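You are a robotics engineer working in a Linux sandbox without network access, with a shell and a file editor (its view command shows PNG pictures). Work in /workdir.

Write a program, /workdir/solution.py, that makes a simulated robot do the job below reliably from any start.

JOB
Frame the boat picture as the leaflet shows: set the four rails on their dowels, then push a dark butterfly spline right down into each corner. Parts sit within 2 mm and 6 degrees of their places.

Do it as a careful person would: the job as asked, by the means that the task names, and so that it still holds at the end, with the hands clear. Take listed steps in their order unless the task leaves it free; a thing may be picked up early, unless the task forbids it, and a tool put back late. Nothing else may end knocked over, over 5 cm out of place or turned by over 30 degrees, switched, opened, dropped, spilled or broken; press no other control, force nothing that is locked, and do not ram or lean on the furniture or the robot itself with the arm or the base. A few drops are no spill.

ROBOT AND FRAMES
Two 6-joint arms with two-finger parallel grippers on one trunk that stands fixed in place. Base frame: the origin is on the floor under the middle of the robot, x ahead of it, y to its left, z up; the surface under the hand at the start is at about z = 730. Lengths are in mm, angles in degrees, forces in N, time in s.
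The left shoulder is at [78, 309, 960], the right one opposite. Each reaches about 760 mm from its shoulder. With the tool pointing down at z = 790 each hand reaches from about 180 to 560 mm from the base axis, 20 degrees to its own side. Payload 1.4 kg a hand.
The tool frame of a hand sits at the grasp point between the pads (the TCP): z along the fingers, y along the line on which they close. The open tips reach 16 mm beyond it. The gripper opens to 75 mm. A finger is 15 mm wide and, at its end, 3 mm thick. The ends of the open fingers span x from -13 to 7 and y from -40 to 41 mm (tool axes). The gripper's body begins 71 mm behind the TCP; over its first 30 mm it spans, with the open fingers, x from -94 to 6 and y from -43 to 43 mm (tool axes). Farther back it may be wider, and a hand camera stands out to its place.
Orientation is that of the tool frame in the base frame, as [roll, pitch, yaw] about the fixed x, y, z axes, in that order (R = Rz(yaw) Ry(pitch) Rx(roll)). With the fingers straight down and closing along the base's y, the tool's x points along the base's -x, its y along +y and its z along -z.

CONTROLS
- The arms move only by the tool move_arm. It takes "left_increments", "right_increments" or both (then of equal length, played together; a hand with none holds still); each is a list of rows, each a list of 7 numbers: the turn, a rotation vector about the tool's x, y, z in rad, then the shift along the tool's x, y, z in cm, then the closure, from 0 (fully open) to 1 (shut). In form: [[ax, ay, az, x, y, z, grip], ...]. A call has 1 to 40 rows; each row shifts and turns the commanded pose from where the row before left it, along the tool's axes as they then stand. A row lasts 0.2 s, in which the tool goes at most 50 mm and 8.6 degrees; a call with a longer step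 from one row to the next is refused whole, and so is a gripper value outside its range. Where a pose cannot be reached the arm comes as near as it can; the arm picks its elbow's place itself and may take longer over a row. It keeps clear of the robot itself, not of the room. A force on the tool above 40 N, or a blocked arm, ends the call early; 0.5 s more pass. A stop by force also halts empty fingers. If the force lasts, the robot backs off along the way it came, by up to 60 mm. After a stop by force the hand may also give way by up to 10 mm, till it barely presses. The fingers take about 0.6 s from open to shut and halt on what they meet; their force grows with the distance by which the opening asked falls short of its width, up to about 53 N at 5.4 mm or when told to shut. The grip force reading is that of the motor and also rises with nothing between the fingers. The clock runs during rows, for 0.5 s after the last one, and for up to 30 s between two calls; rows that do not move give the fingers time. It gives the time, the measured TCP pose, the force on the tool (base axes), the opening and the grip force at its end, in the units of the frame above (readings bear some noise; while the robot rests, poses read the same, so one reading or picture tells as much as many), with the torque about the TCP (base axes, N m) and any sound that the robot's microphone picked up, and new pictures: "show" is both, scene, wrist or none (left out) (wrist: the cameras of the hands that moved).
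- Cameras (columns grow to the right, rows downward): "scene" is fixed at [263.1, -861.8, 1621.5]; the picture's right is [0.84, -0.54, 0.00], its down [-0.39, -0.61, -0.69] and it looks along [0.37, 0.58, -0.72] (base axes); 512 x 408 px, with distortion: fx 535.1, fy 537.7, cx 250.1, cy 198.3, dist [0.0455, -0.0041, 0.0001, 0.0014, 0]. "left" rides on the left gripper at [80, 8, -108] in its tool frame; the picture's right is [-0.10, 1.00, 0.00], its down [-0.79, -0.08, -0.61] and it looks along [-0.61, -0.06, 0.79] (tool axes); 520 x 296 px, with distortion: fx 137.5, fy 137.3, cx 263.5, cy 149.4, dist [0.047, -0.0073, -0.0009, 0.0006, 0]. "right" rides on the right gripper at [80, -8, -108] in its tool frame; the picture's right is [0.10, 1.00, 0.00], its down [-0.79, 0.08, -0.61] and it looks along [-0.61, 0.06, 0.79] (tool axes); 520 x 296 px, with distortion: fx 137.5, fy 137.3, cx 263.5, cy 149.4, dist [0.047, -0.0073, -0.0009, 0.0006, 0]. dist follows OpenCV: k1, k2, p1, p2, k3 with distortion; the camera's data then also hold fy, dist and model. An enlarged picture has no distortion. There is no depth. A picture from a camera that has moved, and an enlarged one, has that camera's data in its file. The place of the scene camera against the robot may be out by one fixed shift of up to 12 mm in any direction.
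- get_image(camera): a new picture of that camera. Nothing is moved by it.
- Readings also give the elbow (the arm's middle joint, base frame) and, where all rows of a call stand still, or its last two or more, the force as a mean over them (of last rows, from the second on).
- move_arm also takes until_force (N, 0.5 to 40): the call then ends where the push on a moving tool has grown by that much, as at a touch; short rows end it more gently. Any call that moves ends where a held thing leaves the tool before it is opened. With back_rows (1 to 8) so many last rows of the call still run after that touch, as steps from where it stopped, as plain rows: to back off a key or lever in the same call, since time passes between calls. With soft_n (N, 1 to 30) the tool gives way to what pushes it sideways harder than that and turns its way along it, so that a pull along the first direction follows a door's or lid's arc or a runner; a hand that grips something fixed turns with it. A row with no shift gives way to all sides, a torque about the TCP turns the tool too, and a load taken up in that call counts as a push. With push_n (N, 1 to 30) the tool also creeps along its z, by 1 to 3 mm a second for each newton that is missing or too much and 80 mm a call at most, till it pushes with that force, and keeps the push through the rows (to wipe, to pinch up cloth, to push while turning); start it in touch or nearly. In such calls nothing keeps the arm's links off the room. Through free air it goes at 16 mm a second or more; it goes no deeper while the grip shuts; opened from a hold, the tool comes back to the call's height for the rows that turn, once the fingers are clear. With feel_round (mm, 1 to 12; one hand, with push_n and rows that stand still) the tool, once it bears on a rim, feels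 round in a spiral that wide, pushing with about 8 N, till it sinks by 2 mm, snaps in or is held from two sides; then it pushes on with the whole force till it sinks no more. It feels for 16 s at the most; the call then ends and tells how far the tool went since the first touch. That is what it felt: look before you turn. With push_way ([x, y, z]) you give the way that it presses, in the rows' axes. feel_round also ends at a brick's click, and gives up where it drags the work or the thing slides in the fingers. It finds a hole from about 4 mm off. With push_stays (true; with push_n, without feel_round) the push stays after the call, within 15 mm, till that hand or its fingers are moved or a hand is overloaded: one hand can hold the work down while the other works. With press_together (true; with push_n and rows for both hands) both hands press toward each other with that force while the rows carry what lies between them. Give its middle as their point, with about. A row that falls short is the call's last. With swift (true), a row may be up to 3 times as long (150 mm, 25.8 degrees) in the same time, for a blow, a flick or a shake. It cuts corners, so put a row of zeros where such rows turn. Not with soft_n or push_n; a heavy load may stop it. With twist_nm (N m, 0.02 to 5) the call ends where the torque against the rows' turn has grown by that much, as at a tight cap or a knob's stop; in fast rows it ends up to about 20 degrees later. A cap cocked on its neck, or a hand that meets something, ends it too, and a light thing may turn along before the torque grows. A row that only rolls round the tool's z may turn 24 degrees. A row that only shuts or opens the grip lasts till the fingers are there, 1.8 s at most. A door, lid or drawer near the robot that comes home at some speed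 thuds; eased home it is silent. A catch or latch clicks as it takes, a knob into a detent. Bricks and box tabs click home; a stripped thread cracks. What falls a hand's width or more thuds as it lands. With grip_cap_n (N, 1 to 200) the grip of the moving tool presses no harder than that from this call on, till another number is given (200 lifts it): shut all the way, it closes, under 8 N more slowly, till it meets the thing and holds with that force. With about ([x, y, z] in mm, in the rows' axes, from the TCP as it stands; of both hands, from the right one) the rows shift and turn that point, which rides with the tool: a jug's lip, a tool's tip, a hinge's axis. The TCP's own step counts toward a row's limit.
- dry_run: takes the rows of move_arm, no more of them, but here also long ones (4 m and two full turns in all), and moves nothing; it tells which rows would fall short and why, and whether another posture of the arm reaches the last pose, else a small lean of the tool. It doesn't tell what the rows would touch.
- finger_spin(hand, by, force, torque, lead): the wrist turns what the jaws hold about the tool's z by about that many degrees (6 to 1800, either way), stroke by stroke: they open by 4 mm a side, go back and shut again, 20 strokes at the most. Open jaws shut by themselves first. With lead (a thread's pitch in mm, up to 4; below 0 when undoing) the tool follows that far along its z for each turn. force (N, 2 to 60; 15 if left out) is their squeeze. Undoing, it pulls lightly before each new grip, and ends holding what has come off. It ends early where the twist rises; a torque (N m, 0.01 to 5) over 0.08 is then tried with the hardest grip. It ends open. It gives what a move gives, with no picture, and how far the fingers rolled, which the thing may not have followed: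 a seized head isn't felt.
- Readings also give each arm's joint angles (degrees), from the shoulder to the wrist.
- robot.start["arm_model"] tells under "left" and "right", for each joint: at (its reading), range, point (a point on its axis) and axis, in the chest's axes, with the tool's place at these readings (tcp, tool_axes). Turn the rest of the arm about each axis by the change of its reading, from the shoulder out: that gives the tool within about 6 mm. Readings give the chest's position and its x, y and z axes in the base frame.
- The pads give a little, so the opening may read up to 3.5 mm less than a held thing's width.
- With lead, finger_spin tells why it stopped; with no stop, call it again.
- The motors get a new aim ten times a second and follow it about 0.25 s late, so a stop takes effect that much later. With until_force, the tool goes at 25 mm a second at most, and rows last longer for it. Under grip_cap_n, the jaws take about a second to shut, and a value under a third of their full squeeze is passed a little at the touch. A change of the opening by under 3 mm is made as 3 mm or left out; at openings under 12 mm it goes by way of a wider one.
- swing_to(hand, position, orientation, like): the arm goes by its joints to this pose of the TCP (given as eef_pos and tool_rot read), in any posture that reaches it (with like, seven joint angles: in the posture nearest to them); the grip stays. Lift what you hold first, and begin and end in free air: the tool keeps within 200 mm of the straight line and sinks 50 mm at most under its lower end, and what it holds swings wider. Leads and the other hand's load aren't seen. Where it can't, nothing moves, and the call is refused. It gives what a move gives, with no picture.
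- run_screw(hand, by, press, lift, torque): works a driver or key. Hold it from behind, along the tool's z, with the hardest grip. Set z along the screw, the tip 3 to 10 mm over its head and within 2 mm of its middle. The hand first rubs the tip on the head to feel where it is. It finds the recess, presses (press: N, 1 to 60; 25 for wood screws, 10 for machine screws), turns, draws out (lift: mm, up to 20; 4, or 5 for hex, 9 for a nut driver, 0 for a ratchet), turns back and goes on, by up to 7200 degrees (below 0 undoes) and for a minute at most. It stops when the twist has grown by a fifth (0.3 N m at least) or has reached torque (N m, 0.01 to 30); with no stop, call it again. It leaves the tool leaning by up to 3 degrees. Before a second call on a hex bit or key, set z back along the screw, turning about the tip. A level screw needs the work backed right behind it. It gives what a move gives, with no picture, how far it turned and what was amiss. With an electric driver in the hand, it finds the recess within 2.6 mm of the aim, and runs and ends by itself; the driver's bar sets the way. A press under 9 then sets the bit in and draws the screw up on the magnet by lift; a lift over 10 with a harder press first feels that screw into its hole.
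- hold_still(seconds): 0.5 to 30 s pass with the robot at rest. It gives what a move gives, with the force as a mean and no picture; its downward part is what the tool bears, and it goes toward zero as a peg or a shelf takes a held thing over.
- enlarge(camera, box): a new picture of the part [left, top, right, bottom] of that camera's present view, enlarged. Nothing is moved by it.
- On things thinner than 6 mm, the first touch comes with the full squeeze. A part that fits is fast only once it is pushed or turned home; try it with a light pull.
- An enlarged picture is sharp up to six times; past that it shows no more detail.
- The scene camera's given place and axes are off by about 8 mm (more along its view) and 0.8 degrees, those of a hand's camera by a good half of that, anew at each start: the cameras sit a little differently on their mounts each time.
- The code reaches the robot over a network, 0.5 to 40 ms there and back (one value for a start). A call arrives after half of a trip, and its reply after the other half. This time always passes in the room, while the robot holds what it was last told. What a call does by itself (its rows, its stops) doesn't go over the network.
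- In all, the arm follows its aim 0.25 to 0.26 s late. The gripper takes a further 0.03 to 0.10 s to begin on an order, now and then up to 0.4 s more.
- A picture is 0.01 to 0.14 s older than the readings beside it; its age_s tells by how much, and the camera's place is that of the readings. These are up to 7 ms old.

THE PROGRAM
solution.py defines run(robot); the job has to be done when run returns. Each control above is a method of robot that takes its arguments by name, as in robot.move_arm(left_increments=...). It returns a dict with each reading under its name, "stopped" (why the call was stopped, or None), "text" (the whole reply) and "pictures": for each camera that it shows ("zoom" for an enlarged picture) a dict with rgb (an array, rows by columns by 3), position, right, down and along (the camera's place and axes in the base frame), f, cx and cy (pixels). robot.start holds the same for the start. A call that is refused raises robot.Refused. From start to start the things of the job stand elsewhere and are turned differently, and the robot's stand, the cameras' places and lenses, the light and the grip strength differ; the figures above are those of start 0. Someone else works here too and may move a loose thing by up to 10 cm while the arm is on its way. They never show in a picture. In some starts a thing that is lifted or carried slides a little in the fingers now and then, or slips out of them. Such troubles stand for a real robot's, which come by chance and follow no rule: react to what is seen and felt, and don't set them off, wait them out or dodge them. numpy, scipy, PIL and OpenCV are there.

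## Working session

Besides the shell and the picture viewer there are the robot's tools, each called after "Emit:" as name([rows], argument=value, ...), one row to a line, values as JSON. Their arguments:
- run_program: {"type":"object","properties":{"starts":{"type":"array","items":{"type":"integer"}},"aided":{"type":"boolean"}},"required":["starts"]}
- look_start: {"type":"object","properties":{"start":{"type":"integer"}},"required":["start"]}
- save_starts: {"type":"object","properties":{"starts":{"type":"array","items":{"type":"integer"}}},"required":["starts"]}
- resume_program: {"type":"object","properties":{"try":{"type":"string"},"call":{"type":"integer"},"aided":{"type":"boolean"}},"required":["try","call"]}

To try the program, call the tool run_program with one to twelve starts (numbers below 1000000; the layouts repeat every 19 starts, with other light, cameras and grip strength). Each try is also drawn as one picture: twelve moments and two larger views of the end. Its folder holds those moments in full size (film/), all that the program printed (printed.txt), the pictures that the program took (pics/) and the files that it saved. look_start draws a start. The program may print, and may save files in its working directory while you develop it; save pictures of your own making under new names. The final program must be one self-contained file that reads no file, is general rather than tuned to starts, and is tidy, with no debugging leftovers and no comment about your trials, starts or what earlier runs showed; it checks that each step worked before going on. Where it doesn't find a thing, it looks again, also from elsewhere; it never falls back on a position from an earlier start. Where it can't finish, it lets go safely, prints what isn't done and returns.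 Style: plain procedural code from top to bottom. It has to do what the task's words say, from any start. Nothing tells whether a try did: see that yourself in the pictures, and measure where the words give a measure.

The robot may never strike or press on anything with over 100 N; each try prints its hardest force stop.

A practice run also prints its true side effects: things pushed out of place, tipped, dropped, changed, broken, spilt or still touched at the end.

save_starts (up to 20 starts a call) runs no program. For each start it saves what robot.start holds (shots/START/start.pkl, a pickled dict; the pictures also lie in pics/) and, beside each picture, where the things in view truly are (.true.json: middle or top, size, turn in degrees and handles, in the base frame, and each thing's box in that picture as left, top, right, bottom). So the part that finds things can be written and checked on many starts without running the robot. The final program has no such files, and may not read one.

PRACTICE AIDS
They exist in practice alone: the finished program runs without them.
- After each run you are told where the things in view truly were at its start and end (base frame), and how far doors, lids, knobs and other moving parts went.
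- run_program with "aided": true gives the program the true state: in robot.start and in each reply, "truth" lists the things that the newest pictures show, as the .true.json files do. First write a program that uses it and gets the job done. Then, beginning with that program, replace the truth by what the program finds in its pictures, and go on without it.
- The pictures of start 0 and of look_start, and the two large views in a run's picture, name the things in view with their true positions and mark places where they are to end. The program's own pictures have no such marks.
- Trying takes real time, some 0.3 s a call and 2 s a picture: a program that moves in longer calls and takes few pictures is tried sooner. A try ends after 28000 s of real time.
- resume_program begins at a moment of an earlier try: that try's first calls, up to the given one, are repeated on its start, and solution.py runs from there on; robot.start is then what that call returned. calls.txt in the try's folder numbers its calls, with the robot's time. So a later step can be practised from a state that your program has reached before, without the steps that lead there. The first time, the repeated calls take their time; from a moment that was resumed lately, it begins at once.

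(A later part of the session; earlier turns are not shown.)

```bash
cd /workdir && cat src/c_cam.py src/d_shapes.py
```

```text
# ---------------------------------------------------------------- pictures and edge fitting

ANY, DARK, YELLOW = 0, 1, 2      # kinds of edge: any contrast, dark inside, yellow inside

# Corners of a finger in the tool frame, with y counted outward from its pad.
FINGER_OUTLINE = np.array([(-49.1, 1.8, -35), (-10.4, -0.3, 11.8), (3.6, 0.1, 16), (4.5, 2.9, 16),
                           (5.1, 7.6, -12.6), (5.5, 23.9, -52)])
FINGER_HULL = np.vstack([FINGER_OUTLINE, [(5.5, 0, -64), (5.5, 27, -64), (-70, 0, -64), (-10.4, 3, 11.8)]])
PALM_HULL = np.array([(x, y, z) for x in (7, -94) for y in (-52, 52) for z in (-57, -75)], float)


def camera_pose(picture):
    return pose(np.array([picture["right"], picture["down"], picture["along"]]).T, picture["position"])


def finger(points, sign, width):
    return (points + (0, width / 2, 0)) * (1, sign, 1)


def pixels(view, points):
    """Pixels of points that are given in the camera's frame."""
    return points[:, :2] / np.maximum(points[:, 2:], 1) * view.f + view.centre


def project(view, points):
    return pixels(view, apply(inv(view.T), points))


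def cast(view, pixel, z):
    """Where the ray through a pixel meets the level z."""
    ray = view.T[:3, :3] @ np.r_[(pixel - view.centre) / view.f, 1]
    return view.T[:3, 3] + ray * (z - view.T[2, 3]) / min(ray[2], -1e-3)


def fill_hull(mask, points):
    corners = cv2.convexHull(np.round(np.clip(points, -5000, 5000) * 8).astype(np.int32))
    cv2.fillConvexPoly(mask, corners, 1, shift=3)


def snap(hand, points):
    """An enlarged picture from a hand's camera that holds the given points."""
    raw = W.robot.start["pictures"][hand]
    height, width = raw["rgb"].shape[:2]
    seen = apply(inv(tool_pose(hand) @ W.mount[hand]), points)
    slant = seen[:, :2] / np.maximum(seen[:, 2:], 10)
    slant *= 1 + 0.04 * np.minimum((slant ** 2).sum(1, keepdims=True), 2)
    spots = np.clip(slant * raw["f"] + (raw["cx"], raw["cy"]), 0, (width, height))
    size = np.array([width, height]) * np.clip((np.ptp(spots, axis=0) / (width, height)).max(), 1 / 6, 0.8)
    corner = np.clip((spots.min(0) + spots.max(0) - size) / 2, 0, (width, height) - size)
    box = [int(round(v)) for v in (*corner, *(corner + size))]
    picture = call("enlarge", camera=hand, box=box)["pictures"]["zoom"]
    view = SimpleNamespace(hand=hand, rgb=picture["rgb"], f=picture["f"], width=opening(hand),
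                           centre=np.array([picture["cx"], picture["cy"]]) - 0.5,
                           light=(picture["rgb"].astype(np.float32) / 255) ** 2.2,
                           read=read_pose(hand), joints=read_joints(hand), tool=tool_pose(hand))
    view.T = view.tool @ W.mount[hand]
    view.covered = np.zeros(view.rgb.shape[:2], np.uint8)
    for hull in (finger(FINGER_HULL, 1, view.width), finger(FINGER_HULL, -1, view.width), PALM_HULL):
        fill_hull(view.covered, pixels(view, apply(inv(W.mount[hand]), hull)))
    view.covered = cv2.dilate(view.covered, np.ones((7, 7), np.uint8))
    return view


def line(a, b, spacing, kind=ANY, trim=1.0):
    """Edge samples from a to b: rows of point, direction and kind."""
    a, b = np.array(a, float), np.array(b, float)
    length = np.linalg.norm(b - a)
    count = max(1, round((length - 2 * trim) / spacing))
    along = trim + (np.arange(count) + 0.5) / count * (length - 2 * trim)
    way = (b - a) / length
    return np.c_[a + along[:, None] * way, np.tile(way, (count, 1)), np.full(count, kind)]


def ring(polygon, z, spacing, kind=ANY, trim=1.0):
    return np.vstack([line((*a, z), (*b, z), spacing, kind, trim)
                      for a, b in zip(polygon, np.roll(polygon, -1, 0))])


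def arc(centre, radius, z, angles, kind):
    c, s, zero = np.cos(angles), np.sin(angles), 0 * angles
    return np.c_[centre[0] + radius * c, centre[1] + radius * s, zero + z, -s, c, zero, zero + kind]


def rectangle(a, b, centre=(0, 0)):
    return np.array([(-a, -b), (a, -b), (a, b), (-a, b)], float) + centre


def prism_corners(polygon, low, high):
    return np.array([(*corner, z) for z in (low, high) for corner in polygon])


def hidden(points, eye, polygon, low, high):
    """Which points an upright prism hides from the eye."""
    def cross(a, b):
        return a[..., 0] * b[..., 1] - a[..., 1] * b[..., 0]

    ray = eye - points
    rise = np.where(abs(ray[:, 2]) < 1e-6, 1e-6, ray[:, 2])
    ta, tb = (low + 0.05 - points[:, 2]) / rise, (high - 0.05 - points[:, 2]) / rise
    t0 = np.maximum(np.minimum(ta, tb), 0.6 / np.linalg.norm(ray, axis=1))
    t1 = np.minimum(np.maximum(ta, tb), 1)
    u = polygon[None] - (points[:, :2] + t0[:, None] * ray[:, :2])[:, None]
    v = np.roll(u, -1, 1)
    e = ((t1 - t0)[:, None] * ray[:, :2])[:, None]
    crosses = (cross(e, u) * cross(e, v) < 0) & (cross(u, v) * cross(u - e, v - e) < 0)
    spans = ((u[..., 1] > 0) != (v[..., 1] > 0)) & (cross(u, v) * (v[..., 1] - u[..., 1]) > 0)
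    return (t1 > t0) & (crosses.any(1) | (spans.sum(1) % 2 == 1))


def find_edges(view, in_camera, samples, reach):
    """Search across each sample for its edge. Gives the samples in sight and, for each,
    the edge's pixel, the edge's normal and a weight that is zero where none was found."""
    height, width = view.covered.shape
    seen = apply(in_camera, samples[:, :3])
    at = pixels(view, seen)
    whole = np.clip(at, 0, (width - 1, height - 1)).astype(int)
    keep = (seen[:, 2] > 20) & (at > 3).all(1) & (at < (width - 4, height - 4)).all(1)
    keep &= view.covered[whole[:, 1], whole[:, 0]] == 0
    samples, at = samples[keep], at[keep]
    if not len(samples):
        return samples, at, at, np.zeros(0)
    way = pixels(view, apply(in_camera, samples[:, :3] + 0.1 * samples[:, 3:6])) - at
    way /= np.linalg.norm(way, axis=1, keepdims=True) + 1e-9
    normal = np.c_[-way[:, 1], way[:, 0]]
    across = np.arange(-int(reach) - 3, int(reach) + 3.1, 0.5)
    profile = 0
    for k in (-1, 0, 1):
        grid = ((at + k * way)[:, None] + across[None, :, None] * normal[:, None]).astype(np.float32)
        profile += cv2.remap(view.light, grid, None, cv2.INTER_LINEAR, borderMode=cv2.BORDER_REPLICATE) / 3

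    def slope(values):
        d = 2 * gaussian_filter1d(values, 1.4, axis=1, order=1, mode="nearest")
        kind = samples[:, 6:7]
        return np.where(kind == DARK, d.mean(2),
                        np.where(kind == YELLOW, d[..., 2], np.sqrt((d * d).mean(2))))

    sharp, strength = slope(profile), slope(np.sqrt(profile ** (1 / 2.2) * 255 + 4))
    peak = np.zeros(sharp.shape, bool)
    peak[:, 1:-1] = (sharp[:, 1:-1] >= sharp[:, :-2]) & (sharp[:, 1:-1] > sharp[:, 2:])
    merit = np.sqrt(np.maximum(strength, 0)) * np.exp(-(across / reach) ** 2)
    merit *= peak & (abs(across) <= reach) & (strength > 0.08)
    i, j = np.arange(len(samples)), np.clip(merit.argmax(1), 1, len(across) - 2)
    a, b, c = sharp[i, j - 1], sharp[i, j], sharp[i, j + 1]
    shift = across[j] + 0.25 * (a - c) / np.minimum(a - 2 * b + c, -1e-6)
    weight = np.where(merit.max(1) > 0, np.minimum(strength[i, j] / 0.5, 1), 0)
    return samples, at + normal * shift[:, None], normal, weight


def fit(views, edges, T, reach, spread=(20, 20, 20, 10, 10, 10), blockers=(), expected=None):
    """Move the pose T until a shape's edges lie on those in the views.

    edges(view, eye, coarse) gives the shape's edges that show from an eye in its own frame;
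    reach is how far off T may be, in mm; spread says how far the pose may stray from the
    expected one along and about its own axes; blockers are prisms in front, with their poses.
    """
    expected = T if expected is None else expected
    prior = np.diag(1 / np.r_[spread[:3], np.radians(spread[3:])] ** 2)
    scales = [view.f / np.linalg.norm(view.T[:3, 3] - T[:3, 3]) for view in views]
    reaches = [reach]
    while reaches[-1] * max(scales) > 2:
        reaches.append(reaches[-1] * 0.7)
    for reach in [reach] + reaches + [0]:
        matches = []
        for view, scale in zip(views, scales):
            samples = edges(view, apply(inv(T), view.T[:3, 3]), reach > 2.5)
            for place, prism in blockers:
                samples = samples[~hidden(apply(inv(place) @ T, samples[:, :3]),
                                          apply(inv(place), view.T[:3, 3]), *prism)]
            search = max(2.0, reach * scale)
            matches.append((view, search, *find_edges(view, inv(view.T) @ T, samples, search)))
        for step in range(4):
            normal_matrix, pull = prior.copy(), -prior @ to_vector(inv(expected) @ T)
            hits = total = 0
            for view, search, samples, found, normal, weight in matches:
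                in_camera = inv(view.T) @ T
                seen = apply(in_camera, samples[:, :3])
                miss = ((found - pixels(view, seen)) * normal).sum(1)
                gradient = np.c_[normal, -(normal * seen[:, :2]).sum(1) / seen[:, 2]] * view.f / seen[:, 2:]
                gradient = gradient @ in_camera[:3, :3]
                J = np.c_[gradient, np.cross(samples[:, :3], gradient)]
                scatter = max(0.5, search * 0.5 * 0.7 ** step)
                trust = weight / (1 + (miss / scatter) ** 2) ** 2 / max(1, scatter) ** 2
                normal_matrix += J.T @ (J * trust[:, None])
                pull += J.T @ (miss * trust)
                hits += ((abs(miss) < 1) & (weight > 0)).sum()
                total += len(miss)
            T = T @ from_vector(np.linalg.solve(normal_matrix, pull))
    return SimpleNamespace(T=T, score=hits / max(total, 20), hits=hits, certainty=normal_matrix)


def top_down(view, image, z, corner, shape, cell):
    """An image of the view laid onto the level z: rows go along y, columns along x."""
    lens = np.array([[view.f, 0, view.centre[0]], [0, view.f, view.centre[1]], [0, 0, 1]])
    plane = np.array([[cell, 0, corner[0]], [0, cell, corner[1]], [0, 0, z], [0, 0, 1]])
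    in_camera = inv(view.T)[:3] @ plane
    laid = cv2.warpPerspective(image, lens @ in_camera, shape[::-1],
                               flags=cv2.INTER_LINEAR | cv2.WARP_INVERSE_MAP)
    rows, columns = np.ogrid[:shape[0], :shape[1]]
    laid[in_camera[2, 0] * columns + in_camera[2, 1] * rows + in_camera[2, 2] < 20] = 0
    return laid


# ---------------------------------------------------------------- shapes

# The picture's frame lies in the middle of its base's top, with x along the long sides.
BASE, BASE_THICKNESS, BASE_HEIGHT = (110, 91), 11, 13
MAT, MAT_TOP = (82, 63.2), 2.2
KEY_PITCH, KEY_TOP, KEY_BLOCK = 19.24, 12.85, (66.5, 47.5)
DOWEL_RADIUS, DOWEL_TOP = 2.95, 14.5
DOWELS = np.array([(sx * x, sy * y) for x, y in ((52, 77), (96, 33)) for sx in (1, -1) for sy in (1, -1)], float)
BOARD_HALF, BOARD_HEIGHT = 123, 9

MAT_EDGES = ring(rectangle(*MAT), MAT_TOP, 3, YELLOW)
BASE_EDGES = np.vstack([ring(rectangle(*BASE), z, 4) for z in (0, -BASE_THICKNESS)])
KEY_EDGES = np.vstack([ring(rectangle(6.52, 6.94, (i * KEY_PITCH, j * KEY_PITCH)), KEY_TOP, 4, trim=2)
                       for i in range(-3, 4) for j in range(-2, 3)])


def dowel_edges(centre, eye):
    facing = math.atan2(eye[1] - centre[1], eye[0] - centre[0])
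    a, b = (centre + DOWEL_RADIUS * np.array([math.cos(t), math.sin(t)])
            for t in (facing + math.pi / 2, facing - math.pi / 2))
    fan, top = np.linspace(-0.8, 0.8, 5), DOWEL_TOP - 1.9
    return np.vstack([line((*a, 0), (*a, top), 2, DARK), line((*b, top), (*b, 0), 2, DARK),
                      arc(centre, DOWEL_RADIUS, 0, facing + fan, DARK)])


def picture_edges(view, eye, coarse):
    samples = [MAT_EDGES]
    if not coarse:
        samples += [BASE_EDGES, KEY_EDGES] + [dowel_edges(centre, eye) for centre in DOWELS]
    for kind, index in W.seated:
        slot, half = SLOTS[kind][index], HALF_SIZE[kind][0] - 30
        if coarse and kind in RAILS and apply(inv(slot), eye)[1] > -14:
            samples.append(line(*apply(slot, [(half, -14, 7), (-half, -14, 7)]), 3, YELLOW))
    samples = np.vstack(samples)
    samples = samples[~hidden(samples[:, :3], eye, rectangle(*BASE), -BASE_THICKNESS, 0)]
    return samples[~hidden(samples[:, :3], eye, rectangle(64, 45), 0, KEY_TOP - 0.5)]


def finger_edges(view, eye, coarse):
    samples = []
    for sign in (1, -1):
        corners = finger(FINGER_OUTLINE, sign, view.width)
        for a, b, count in zip(corners, corners[1:], (20, 6, 6, 14, 20)):
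            length = np.linalg.norm(a - b)
            samples.append(line(*((a, b) if sign < 0 else (b, a)), 0.8 * length / count, DARK, 0.1 * length))
    return np.vstack(samples)


def rail_outline(length):
    """A rail from above: mitred ends with a dovetail notch each, the long outer side at +y."""
    end = np.array([(-28.44, -14), (-20.08, -5.62), (-30.05, 0.12), (-20.18, 10), (-14.45, 0.02), (-0.5, 14)])
    end += (length / 2, 0)
    return np.vstack([end, end[::-1] * (-1, 1)])


def bow_tie(length, end, waist):
    return np.array([(length, -end), (length, end), (0, waist), (-length, end), (-length, -end), (0, -waist)], float)


RAILS, KINDS = ("long", "short"), ("long", "short", "spline")
HALF_SIZE = {"long": np.array([109.5, 14, 7]), "short": np.array([90.5, 14, 7]), "spline": np.array([11, 6.5, 12])}
HOLE_AT = {"long": 52, "short": 33}
SPLINE_BODY, SPLINE_FACE = bow_tie(11, 6.5, 3.5), bow_tie(9.8, 4.94, 2.27)
SPLINE_CORNERS = np.vstack([prism_corners(SPLINE_BODY, -10, 10), prism_corners(SPLINE_FACE, -12, 12)])
PRISMS = {"long": [(rail_outline(220), -7, 7)], "short": [(rail_outline(182), -7, 7)],
          "spline": [(SPLINE_BODY * 0.995, -10, 10), (SPLINE_FACE, -12, 12)]}

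# Where the parts belong, in the picture's frame.
SLOTS = {"long": [pose(rz(a), rz(a) @ (0, 77, 7)) for a in (0, 180)],
         "short": [pose(rz(a), rz(a) @ (0, 96, 7)) for a in (90, 270)],
         "spline": [pose(rz(-45 * sx * sy), (93 * sx, 74 * sy, 12)) for sx in (1, -1) for sy in (1, -1)]}


def all_edges(kind):
    if kind == "spline":
        rings = [ring(polygon, sign * z, 0.9, trim=0.7)
                 for polygon, z in ((SPLINE_BODY, 10), (SPLINE_FACE, 12)) for sign in (1, -1)]
        return np.vstack(rings + [line((*corner, -10), (*corner, 10), 0.9, trim=0.5) for corner in SPLINE_BODY])
    outline = PRISMS[kind][0][0]
    holes = [arc((sign * HOLE_AT[kind], 0), 3.4, 7, np.arange(20) * math.pi / 10, DARK) for sign in (1, -1)]
    return np.vstack([ring(outline, 7, 2), ring(outline, -7, 3), *holes]
                     + [line((*corner, -7), (*corner, 7), 3) for corner in outline])


def edges_of(kind):
    samples = all_edges(kind)

    def edges(view, eye, coarse):
        shown = samples
        for prism in PRISMS[kind]:
            shown = shown[~hidden(shown[:, :3], eye, *prism)]
        return shown
    return edges


EDGES = {kind: edges_of(kind) for kind in PRISMS}


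def box_corners(kind, T, margin=0):
    x, y, z = HALF_SIZE[kind] + margin
    return apply(T, prism_corners(rectangle(x, y), -z, z))
```

```bash
cd /workdir && cat src/e_look.py
```

```text
# ---------------------------------------------------------------- looking and calibrating

TABLE = 730.0            # the arms are calibrated against the table's top, which is given this height
STAND_FRONT = 175        # the hands stay ahead of the robot's own stand
FAR_LIMIT = 610          # and, when only looking, short of what stands at the back of the table
TRAVEL_HEIGHT = TABLE + 80
MAP_CORNER, MAP_CELL, MAP_SHAPE = np.array([120.0, -760]), 2.0, (760, 390)


def other(hand):
    return HANDS[hand == HANDS[0]]


def nearer_hand(point):
    return "left" if point[1] > 0 else "right"


def rest_pose(hand):
    return pose(pointing_down(180 + 25 * SIDE[hand]), (300, 470 * SIDE[hand], TABLE + 200))


def glide(hand, goal, speed):
    """Go to a pose by way of a height that clears everything on the table; a load is kept level."""
    start, goals = aimed_pose(hand), []
    if np.linalg.norm((goal - start)[:2, 3]) > 12 or apart(start, goal)[1] > 8:
        first, last = (raised(T, max(TRAVEL_HEIGHT - T[2, 3], 0)) for T in (start, goal))
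        goals = [first, last]
        if W.held and W.held.kind in RAILS:
            swing = (motor_angles(hand, last) - motor_angles(hand, first)) @ (1, 0, 0, 0, 0, -1)
            swing += (bearing(last[:, 1]) - bearing(first[:, 1]) - swing + 180) % 360 - 180
            count = int(abs(swing) / 30) + 1
            goals[1:1] = [pose(rz(s * swing) @ first[:3, :3], ((1 - s) * first + s * last)[:3, 3])
                          for s in np.arange(1, count) / count]
    return move(hand, *goals, goal, speed=speed, rest=2)


def stow(hand):
    if apart(aimed_pose(hand), rest_pose(hand))[0] > 30:
        glide(hand, rest_pose(hand), 40)


def travel(hand, goal):
    stow(other(hand))
    return glide(hand, goal, 25 if W.held else 35)


def viewpoints(hand, point, distance):
    """Reachable tool poses that show a point above the fingertips, the steepest views first."""
    outward = bearing(point - arm_base(hand))
    found = []
    for turn, pitch, roll in itertools.product(range(-90, 91, 30), range(-30, 41, 10), range(-30, 31, 10)):
        R = pointing_down(outward + 180 + turn, pitch, roll)
        ray = R @ unit((-0.33, 0, 1))
        T = pose(R, point - distance * ray - R @ W.mount[hand][:3, 3])
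        if (T[2, 3] > TABLE + 70 and STAND_FRONT + 80 < T[0, 3] < FAR_LIMIT
                and T[1, 3] * SIDE[hand] > -170 and slack(hand, T) > 2):
            found.append((tilt(ray) + 0.08 * abs(turn) + 0.25 * abs(roll) + 0.1 * abs(pitch), T))
    return [T for _, T in sorted(found, key=lambda entry: entry[0])]


def look_at(hand, point, distance, choice=0):
    """Bring the camera over a point, from farther off if need be. A later choice gives another angle."""
    for further in (0, 40, 90, 160, 250):
        options = viewpoints(hand, point, distance + further)
        if options:
            return travel(hand, options[11 * choice % min(len(options), 50)])
    return False


def square(point, radius):
    return np.array(point, float) + prism_corners(rectangle(radius, radius), 0, 0)


def tints(view):
    """How much redder than green, and greener than blue, each pixel is; shadows change neither."""
    rgb = cv2.GaussianBlur(view.rgb.astype(np.float32), (0, 0), 0.8) + 4
    return np.log(rgb[..., :2] / rgb[..., 1:]), rgb[..., 0]


def colours(view):
    """Masks of the colours that matter, judged against the table's wood."""
    tint, red = tints(view)
    warm, rich = np.moveaxis(tint - W.wood[view.hand], 2, 0)
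    rust, free = warm - 0.6 * rich, view.covered == 0
    return SimpleNamespace(yellow=free & (rich > 0.55) & (warm < 0.2) & (red > 70),
                           green=free & (warm < -0.13) & (rust < -0.06) & (rich > -0.32) & (red < 200),
                           brown=free & (rust > 0.075) & (warm > 0.02),
                           wood=free & (red > 70) & (rich > -0.11) & (rich < 0.5)
                           & (((warm > -0.08) & (rust < 0.075)) | (red > 240)))


def on_map(view, mask, z):
    return top_down(view, mask.astype(np.float32), z, MAP_CORNER, MAP_SHAPE, MAP_CELL)


def best_match(layer, stencil, radius, yaws, z):
    """The best match of a turned stencil to a layer of the map, and its pose."""
    around = np.dstack(np.meshgrid(*[np.arange(-radius, radius + 1, MAP_CELL)] * 2))
    best = (-1, None)
    for yaw in yaws:
        kernel = stencil(abs(around @ rz(yaw)[:2, :2])).astype(np.float32)
        _, match, _, at = cv2.minMaxLoc(cv2.filter2D(layer, -1, kernel, borderType=cv2.BORDER_CONSTANT))
        if match > best[0]:
            best = (match, pose(rz(yaw), (*(MAP_CORNER + np.array(at) * MAP_CELL), z)))
    return best


def spot_picture(view):
    """The picture's rough pose, from the ring of yellow mat round the keys."""
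    def stencil(local):
        return (2.0 * (local < np.add(MAT, 1)).all(2) - (local < np.add(BASE, -8)).all(2)
                - 1.5 * (local < np.add(KEY_BLOCK, -4)).all(2))

    z = TABLE + BASE_HEIGHT
    match, T = best_match(on_map(view, colours(view).yellow, z + MAT_TOP), stencil, 130, range(0, 180, 4), z)
    if match < 250:
        return None
    return T @ pose(rz(180)) if W.picture is not None and T[:3, 0] @ W.picture[:3, 0] < 0 else T


def fit_picture(views, T, reach, lean=0.3, seated=()):
    """The picture's fit from a pose, behind the parts on it and the one in the hand; None if it is poor."""
    parts = [(kind, T @ SLOTS[kind][index]) for kind, index in [*W.seated, *seated]]
    if W.held:
        parts.append((W.held.kind, views[0].tool @ W.held.in_hand))
    result = fit(views, picture_edges, T, reach, (30, 30, 30, lean, lean, 15), blocking(parts))
    note("    picture", result.score, result.hits, to_vector(inv(T) @ result.T) * DEG)  #dev
    return result if result.score > 0.7 and result.hits > 150 else None


def blocking(parts):
    return [(T, prism) for kind, T in parts for prism in PRISMS[kind]]


def search_picture(view):
    guess = spot_picture(view)
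    return None if guess is None else fit_picture([view], guess, 12, lean=8)


def see_picture(hand):
    """Update the picture's pose from where the hand is. False if it isn't in sight."""
    view = snap(hand, apply(W.picture, prism_corners(rectangle(*np.add(BASE, 8)), 0, KEY_TOP)))
    result = fit_picture([view], W.picture, 7)
    if result is None or result.score < 0.85:
        result = max(filter(None, (result, search_picture(view))), key=lambda result: result.score, default=None)
    if result is not None:
        W.picture = pose(rz(bearing(result.T[:, 0])), result.T[:3, 3])
    return result is not None


def calibrate_camera(hand):
    """Find how the camera sits on the hand from where it sees the fingers."""
    for attempt in range(3):
        travel(hand, pose(pointing_down(180, -25), (300 + 20 * attempt, (330 - 70 * attempt) * SIDE[hand], TABLE + 110)))
        views = []
        for width in (20, 48, FULL_OPENING):
            set_opening(hand, width)
            for depth in (-45, 0):
                corners = [(x, sign * (width / 2 + 12), z) for x, z in ((9, 22), (0, depth - 10)) for sign in (1, -1)]
                views.append(snap(hand, apply(tool_pose(hand), corners)))
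        tint, red = (np.concatenate(layers) for layers in zip(*map(tints, views)))
        W.wood[hand] = np.median(tint[(red > 110) & (red < 245) & (tint.sum(2) > 0.2)], 0)
        for view in views:
            view.T, view.covered = W.mount[hand], 0 * view.covered
        result = fit(views, finger_edges, pose(), 12, (6, 6, 6, 0.6, 0.6, 0.6))
        note("fingers", hand, result.score)  #dev
        if result.score > 0.6:
            W.mount[hand] = inv(result.T) @ W.mount[hand]
            return True
    return False


def solve_errors():
    """Fit both arms' errors to the sightings of the picture, which stood still at each of its places.
    Gives how badly the sightings agree."""
    places = sorted({sighting.place for sighting in W.sightings})
    last = [[s.T for s in W.sightings if s.place == place][-1] for place in places]
    x = np.r_[np.zeros(22), np.ravel([(*T[:2, 3], bearing(T[:, 0])) for T in last])]
    prior = np.r_[np.tile(1 / np.array([0.6, 0.8, 0.8, 2.5, 2.5, 3, 6, 6, 3, 0.5, 0.5]) ** 2, 2),
                  np.full(3 * len(places), 1e-9)]

    def miss(own, s):
        camera = corrected(s.view.hand, s.view.read, s.view.joints, own[:11]) @ W.mount[s.view.hand]
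        picture = pose(rz(own[13]), (own[11], own[12], TABLE + BASE_HEIGHT))
        return to_vector(inv(s.T) @ s.view.T @ inv(camera) @ picture)

    for tolerance in (1e6, 1e4, 300, 40, 40):
        normal_matrix, pull, misfit = np.diag(prior), -prior * x, prior @ x ** 2
        for s in W.sightings:
            own = np.r_[11 * HANDS.index(s.view.hand) + np.arange(11), 22 + 3 * places.index(s.place) + np.arange(3)]
            e = miss(x[own], s)
            J = np.array([miss(x[own] + 1e-3 * step, s) - e for step in np.eye(14)]).T / 1e-3
            play_in_joints = J[:, :6] * (0.2, 0.1, 0.1, 0.1, 0.15, 0.15)
            weight = np.linalg.inv(np.linalg.inv(s.certainty) + play_in_joints @ play_in_joints.T
                                   + np.diag([0.4] * 3 + [0.0015] * 3) ** 2)
            misfit += e @ weight @ e
            weight /= 1 + e @ weight @ e / tolerance
            normal_matrix[np.ix_(own, own)] += J.T @ weight @ J
            pull[own] -= J.T @ weight @ e
        x = x + np.linalg.solve(normal_matrix, pull)
    set_errors("left", x[:11])
    set_errors("right", x[11:22])
    W.picture = pose(rz(x[-1]), (x[-3], x[-2], TABLE + BASE_HEIGHT))
    return misfit


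def sight_picture(view):
    """Find the picture in a view and improve the calibration by it. A sighting that disagrees
    with the earlier ones means that the picture has been moved."""
    result = search_picture(view)
    if result is None:
        return False
    W.sightings.append(SimpleNamespace(view=view, T=result.T, certainty=result.certainty, place=W.place))
    misfit = solve_errors()
    note("  sighting", view.hand, misfit - W.misfit, W.picture[:2, 3], bearing(W.picture[:, 0]))  #dev
    if misfit > W.misfit + 45:
        W.sightings[-1].place = W.place = W.place + 1
        misfit = solve_errors()
    W.misfit = misfit
    return True


def find_picture(hand):
    """Look for the picture where it was, then all over the middle of the table."""
    points = [] if W.picture is None else [(W.picture[:3, 3], 260, 150), (W.picture[:3, 3], 360, 260)]
    points += [(np.array([x, y * SIDE[hand], TABLE]), 380, 260)
               for x, y in ((580, 40), (430, 0), (700, 0), (560, 220), (560, -120))]
    return any(look_at(hand, point, distance) and sight_picture(snap(hand, square(point, radius)))
               for point, distance, radius in points)


def calibrate_arm(hand, count):
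    """Look at the picture with the wrist in postures as different as it can take."""
    options = [T for distance in (230, 280, 350) for T in viewpoints(hand, W.picture[:3, 3], distance)[:70]]
    if not options:
        return
    postures = np.array([joints_for(hand, T) for T in options]) * (1, 1, 1, 1, 1, 0.7)
    chosen = [0]
    while len(chosen) < count:
        chosen.append(np.linalg.norm(postures[:, None] - postures[chosen], axis=2).min(1).argmax())
    for index in sorted(chosen, key=lambda index: postures[index, 5]):
        travel(hand, options[index])
        if not sight_picture(snap(hand, square(W.picture[:3, 3], 150))):
            sight_picture(snap(hand, square(W.picture[:3, 3], 260)))
```

```bash
cd /workdir && cat src/f_find.py
```

```text
# ---------------------------------------------------------------- finding the parts

WOOD, GREEN = -1, 1      # what the map of surfaces holds
COMPASS = np.array([(math.cos(a), math.sin(a)) for a in np.arange(32) * math.pi / 16])
UPRIGHT = np.array([rz(yaw) for yaw in range(0, 180, 2)])
ANY_WAY_UP = np.array([rz(yaw) @ ry(pitch) @ rx(roll) for pitch in range(-90, 1, 6) for roll in range(-90, 90, 6)
                       for yaw in np.arange(0, 360, 6 / max(math.cos(math.radians(pitch)), 0.05))])


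def holes_in(view, z, point, radius):
    """Dark round spots with wood all round them, as points on the level z."""
    corner, shape = np.array(point[:2]) - radius, (2 * radius, 2 * radius)
    grey = np.log(view.rgb.astype(np.float32).mean(2) + 10) * (view.covered == 0)
    grey = cv2.GaussianBlur(top_down(view, grey, z, corner, shape, 1), (0, 0), 1.2)
    wood = top_down(view, colours(view).wood.astype(np.float32), z, corner, shape, 1)
    ways = np.round(7.5 * COMPASS[::4]).astype(int)
    depth = np.min([np.roll(grey, way, (0, 1)) for way in ways], 0) - grey
    depth *= (np.mean([np.roll(wood, way, (0, 1)) for way in ways], 0) > 0.7) & (grey > 1)
    spots = []
    for row, column in np.argwhere((depth > 0.22) & (depth == cv2.dilate(depth, np.ones((11, 11))))):
        patch = grey[max(row - 5, 0):row + 6, max(column - 5, 0):column + 6]
        if patch.shape == (11, 11):
            weight = np.maximum(grey[row, column] + 0.6 * depth[row, column] - patch, 0)
            centre = np.array([weight.sum(0), weight.sum(1)]) @ np.arange(-5, 6) / weight.sum()
            spots.append(np.r_[corner + (column, row) + centre, z])
    return spots


def rails_in(view, point, radius):
    """Fits of the rails whose two holes show in a view, the best first."""
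    found, eye = [], view.T[:3, 3]
    dowels = apply(W.picture, np.c_[DOWELS, np.full(8, 10)])
    for a, b in itertools.combinations(holes_in(view, TABLE + 20, point, radius), 2):
        if all(np.linalg.norm(dowels - hole, axis=1).min() < 7 for hole in (a, b)):
            continue
        for kind in RAILS:
            ratio = 2 * HOLE_AT[kind] / np.linalg.norm(a - b)
            middle = eye + ((a + b) / 2 - eye) * ratio - (0, 0, 7)
            if not TABLE - 12 < middle[2] < TABLE + 50:
                continue
            best = max((fit([view], EDGES[kind], pose(rz(bearing(a - b) + turn), middle), 4.5)
                        for turn in (0, 180)), key=lambda result: result.score)
            if 0.45 < best.score < 0.85:
                best = max([best] + [fit([view], EDGES[kind], best.T @ pose(rx(roll)), 4.5) for roll in (-14, 0, 14)],
                           key=lambda result: result.score)
            holes = project(view, apply(best.T, [(sign * HOLE_AT[kind], 0, 7) for sign in (1, -1)]))
            off = np.linalg.norm(holes[:, None] - project(view, np.array([a, b])), axis=2).min(1).max()
            if (best.score > 0.7 and best.hits > 150 and rests(kind, best.T)
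                    and off < 2.5 * view.f / np.linalg.norm(middle - eye)):
                found.append(SimpleNamespace(kind=kind, T=best.T, score=best.score, tries=0))
    return sorted(found, key=lambda part: -part.score)


def rests(kind, T):
    """Whether a part could be lying at a pose, on the table or on something flat."""
    return TABLE - 9 < box_corners(kind, T)[:, 2].min() < TABLE + 36 and (kind == "spline" or tilt(T[:3, 2]) < 35)


def brown_blobs(view, z):
    """Patches with the colour and size of a spline: their places on the level z and their outlines."""
    scale = view.f / np.linalg.norm(cast(view, np.array(view.covered.shape[::-1]) / 2, z) - view.T[:3, 3])
    disc = cv2.getStructuringElement(cv2.MORPH_ELLIPSE, (2 * int(scale) + 1,) * 2)
    mask = cv2.morphologyEx(colours(view).brown.astype(np.uint8), cv2.MORPH_CLOSE, disc)
    blobs = []
    for outline in cv2.findContours(cv2.morphologyEx(mask, cv2.MORPH_OPEN, disc),
                                    cv2.RETR_EXTERNAL, cv2.CHAIN_APPROX_NONE)[0]:
        outline = outline[:, 0]
        point = cast(view, outline.mean(0), z)
        ray = apply(inv(view.T), point)
        area = (cv2.contourArea(outline) + len(outline) / 2) * (ray[2] / view.f) ** 2 * unit(ray)[2]
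        if 140 < area < 1000 and tilt(point - view.T[:3, 3]) < 60:
            blobs.append(SimpleNamespace(point=point, outline=outline))
    return blobs


def outline_poses(view, blob, near, turns, count):
    """The poses, among the given turns, at which a spline's outline best matches a blob's."""
    eye = view.T[:3, 3]
    ray = cast(view, blob.outline.mean(0), eye[2] - 100) - eye
    centre = eye + unit(ray) * np.linalg.norm(near - eye)
    across = unit(np.cross(ray, view.T[:3, 0]))
    ways = COMPASS @ np.array([across, np.cross(unit(ray), across)])
    rays = np.c_[(blob.outline - view.centre) / view.f, np.ones(len(blob.outline))] @ view.T[:3, :3].T
    distance = np.linalg.norm(centre - eye)
    extent = (rays / (rays @ unit(ray))[:, None] @ ways.T).max(0) * distance + 0.3 * distance / view.f
    corners = (SPLINE_CORNERS @ turns.transpose(0, 2, 1)).astype(np.float32)
    corners /= 1 + (corners @ unit(ray).astype(np.float32))[..., None] / distance
    model = (corners @ ways.T.astype(np.float32)).max(1)
    centring = np.eye(len(ways)) - ways @ ways.T * 2 / len(ways)
    zoom = ((model @ centring) @ extent + 1000) / (((model @ centring) ** 2).sum(1) + 1000)
    misfit = abs((extent - zoom[:, None] * model) @ centring).mean(1) + 4 * abs(zoom - 1)
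    poses = []
    for index in np.argsort(misfit)[:300]:
        if all(abs((T[:3, :3] * turns[index]).sum(0)).min() < 0.97 for T in poses):
            aside = (extent - zoom[index] * model[index]) @ ways * 2 / len(ways)
            poses.append(pose(turns[index], eye + (centre + aside - eye) / zoom[index]))
            if len(poses) == count:
                break
    return poses


def spline_fits(view, near, turns, count, blockers=()):
    """Fits of a spline to the brown patch nearest to a point."""
    blob = min(brown_blobs(view, near[2]), key=lambda blob: np.linalg.norm(blob.point - near), default=None)
    if blob is None or np.linalg.norm(blob.point - near) > 22:
        return []
    return [fit([view], EDGES["spline"], T, 0.9, (5, 5, 5, 4, 4, 4), blockers)
            for T in outline_poses(view, blob, near, turns, count)]


def straightened(kind, T):
    """A loose part's pose without the small tilts that come from the fit alone."""
    if kind in RAILS:
        level = unit(np.cross((0, 0, 1), T[:3, 0]))
        if abs(T[2, 1]) > 0.13:
            return T
        return pose(np.array([T[:3, 0], level, np.cross(T[:3, 0], level)]).T, T[:3, 3])
    up = T[:3, abs(T[2, :3]).argmax()]
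    if tilt(up) > 8:
        return T
    return pose(from_vector([0, 0, 0, *np.cross(up * np.sign(up[2]), (0, 0, 1))])[:3, :3] @ T[:3, :3], T[:3, 3])


def seated_parts():
    return [(kind, W.picture @ SLOTS[kind][index]) for kind, index in W.seated]


def overlap(part, kind, T):
    """Whether a part that was found is the one at a pose."""
    centre = abs(apply(inv(T), part.T[:3, 3]))
    if kind == "spline" or part.kind == "spline":
        return kind == part.kind and np.linalg.norm(flat((part.T - T)[:3, 3])) < 14
    return centre[0] < 110 and centre[1] < 14 and abs(T[:3, 0] @ part.T[:3, 0]) > 0.9


def take_stock(view, point, radius, on_keys=False):
    """Enter what a wide view shows: bare wood, boards and loose parts.
    Red keys look like splines from afar, so patches on the keys count only if asked for."""
    if W.held:
        fill_hull(view.covered, project(view, box_corners(W.held.kind, view.tool @ W.held.in_hand, 4)))
    masks, eye = colours(view), view.T[:3, 3]
    rows, columns = np.ogrid[:MAP_SHAPE[0], :MAP_SHAPE[1]]
    steep = np.hypot(MAP_CORNER[0] + MAP_CELL * columns - eye[0],
                     MAP_CORNER[1] + MAP_CELL * rows - eye[1]) < 1.3 * (eye[2] - TABLE)
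    W.surface[steep & (on_map(view, masks.wood, TABLE) > 0.6)] = WOOD
    W.surface[steep & (on_map(view, masks.green, TABLE + BOARD_HEIGHT) > 0.6)] = GREEN
    found = rails_in(view, point, radius)
    for blob in brown_blobs(view, TABLE + 17):
        local = abs(apply(inv(W.picture), cast(view, blob.outline.mean(0), TABLE + BASE_HEIGHT + KEY_TOP)))
        if (blob.point[0] > STAND_FRONT + 30 and beyond_base(nearer_hand(blob.point), blob.point) < 610
                and (on_keys or (local[:2] > np.add(KEY_BLOCK, 4)).any()) and abs(blob.point[1]) < 560
                and all(np.linalg.norm(blob.point - mistake) > 15 for mistake in W.mistakes)):
            found.append(SimpleNamespace(kind="spline", T=pose(None, blob.point), score=0, tries=0))
    for part in found:
        same = [known for known in W.parts if overlap(part, known.kind, known.T)]
        if (not any(overlap(part, *seated) for seated in seated_parts())
                and all(part.score > known.score for known in same)):
            W.parts = [known for known in W.parts if not overlap(part, known.kind, known.T)] + [part]


def beyond_base(hand, point):
    return np.linalg.norm(flat(point - arm_base(hand)))


def find_boards():
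    """The two green boards, from the map of surfaces."""
    def stencil(local):
        return 2.0 * (local < BOARD_HALF).all(2) - (local < BOARD_HALF + 16).all(2)

    left = (MAP_CORNER[1] + MAP_CELL * np.arange(MAP_SHAPE[0]))[:, None] > 0
    matches = [best_match(W.surface * half, stencil, 200, range(0, 90, 3), TABLE + BOARD_HEIGHT / 2)
               for half in (left, ~left)]
    W.boards = [T for match, T in matches if match > 3000]


def look_around(hand, point, choice=0, on_keys=False):
    point = np.array([point[0], point[1], TABLE])
    if look_at(hand, point, 340, choice):
        take_stock(snap(hand, square(point, 190)), point, 260, on_keys)


def loose(kind):
    return [part for part in W.parts if part.kind == kind]


def open_slots(kind):
    return [index for index in range(len(SLOTS[kind])) if (kind, index) not in W.seated]


def lacking():
    return [kind for kind in KINDS if len(loose(kind)) < len(open_slots(kind))]


def survey():
    """Look over the whole table; each survey does so from other angles."""
    choice, W.surveys = W.surveys, W.surveys + 1
    W.mistakes = W.mistakes if choice % 3 else []
    for hand in sorted(HANDS, key=lambda hand: apart(aimed_pose(hand), rest_pose(hand))[0], reverse=True):
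        for x, y in ((330, 110), (480, 140), (640, 170), (650, 300), (640, 430), (480, 400), (330, 380)):
            look_around(hand, (x, y * SIDE[hand]), choice)
    find_boards()
    for board in W.boards:
        if lacking():
            look_around(nearer_hand(board[:3, 3]), board[:2, 3] + (60, 0), choice)
    if choice and lacking():
        look_around(nearer_hand(W.picture[:3, 3]), W.picture[:3, 3], choice, on_keys=choice > 1)
    note("survey", [(p.kind, *p.T[:3, 3].round(), round(p.score, 2)) for p in W.parts], [b[:2, 3] for b in W.boards])  #dev


def close_views(hand, kind, T, margin=12):
    """Sharp pictures of a spline, or of each half of a rail."""
    if kind == "spline":
        return [snap(hand, box_corners(kind, T, margin))]
    half = HALF_SIZE[kind][0] / 2
    return [snap(hand, apply(T, prism_corners(rectangle(half - 12, 14 + margin, (sign * half, 0)), -7, 7)))
            for sign in (1, -1)]


def refit(hand, part, anew=False):
    """Measure a loose part from where the hand is."""
    views = close_views(hand, part.kind, part.T)
    others = blocking([(known.kind, known.T) for known in W.parts if known is not part and known.score]
                      + seated_parts())
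    results = [fit(views, EDGES[part.kind], part.T, reach, blockers=others)
               for reach in ((2, 5) if part.kind in RAILS else (1.2, 3))] if part.score else []
    if part.kind == "spline" and not any(result.score > 0.85 for result in results):
        turns = [(UPRIGHT, 2), (ANY_WAY_UP, 8)] if anew else [(part.T[None, :3, :3], 1)]
        results += [result for options in turns for result in spline_fits(views[0], part.T[:3, 3], *options, others)]
    results = [result for result in results if rests(part.kind, result.T)]
    best = max(results, key=lambda result: result.score, default=None)
    note("  refit", part.kind, best and (best.score, best.hits, best.T[:3, 3], to_vector(inv(part.T) @ best.T) * DEG))  #dev
    if best is None or best.score < 0.72 or best.hits < 70:
        return False
    part.T, part.score = straightened(part.kind, best.T), best.score
    return True


def forget(part):
    W.parts = [known for known in W.parts if known is not part]


def examine(part):
    """Take a close look at a part. If it isn't there, look round for it."""
    point = part.T[:3, 3]
    hand = nearer_hand(point)
    for choice in (0, 1):
        if look_at(hand, point, 230 if part.kind in RAILS else 190, choice) and refit(hand, part, anew=True):
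            return True
    forget(part)
    W.mistakes.append(point)
    look_around(hand, point)
    find_boards()
    return False
```

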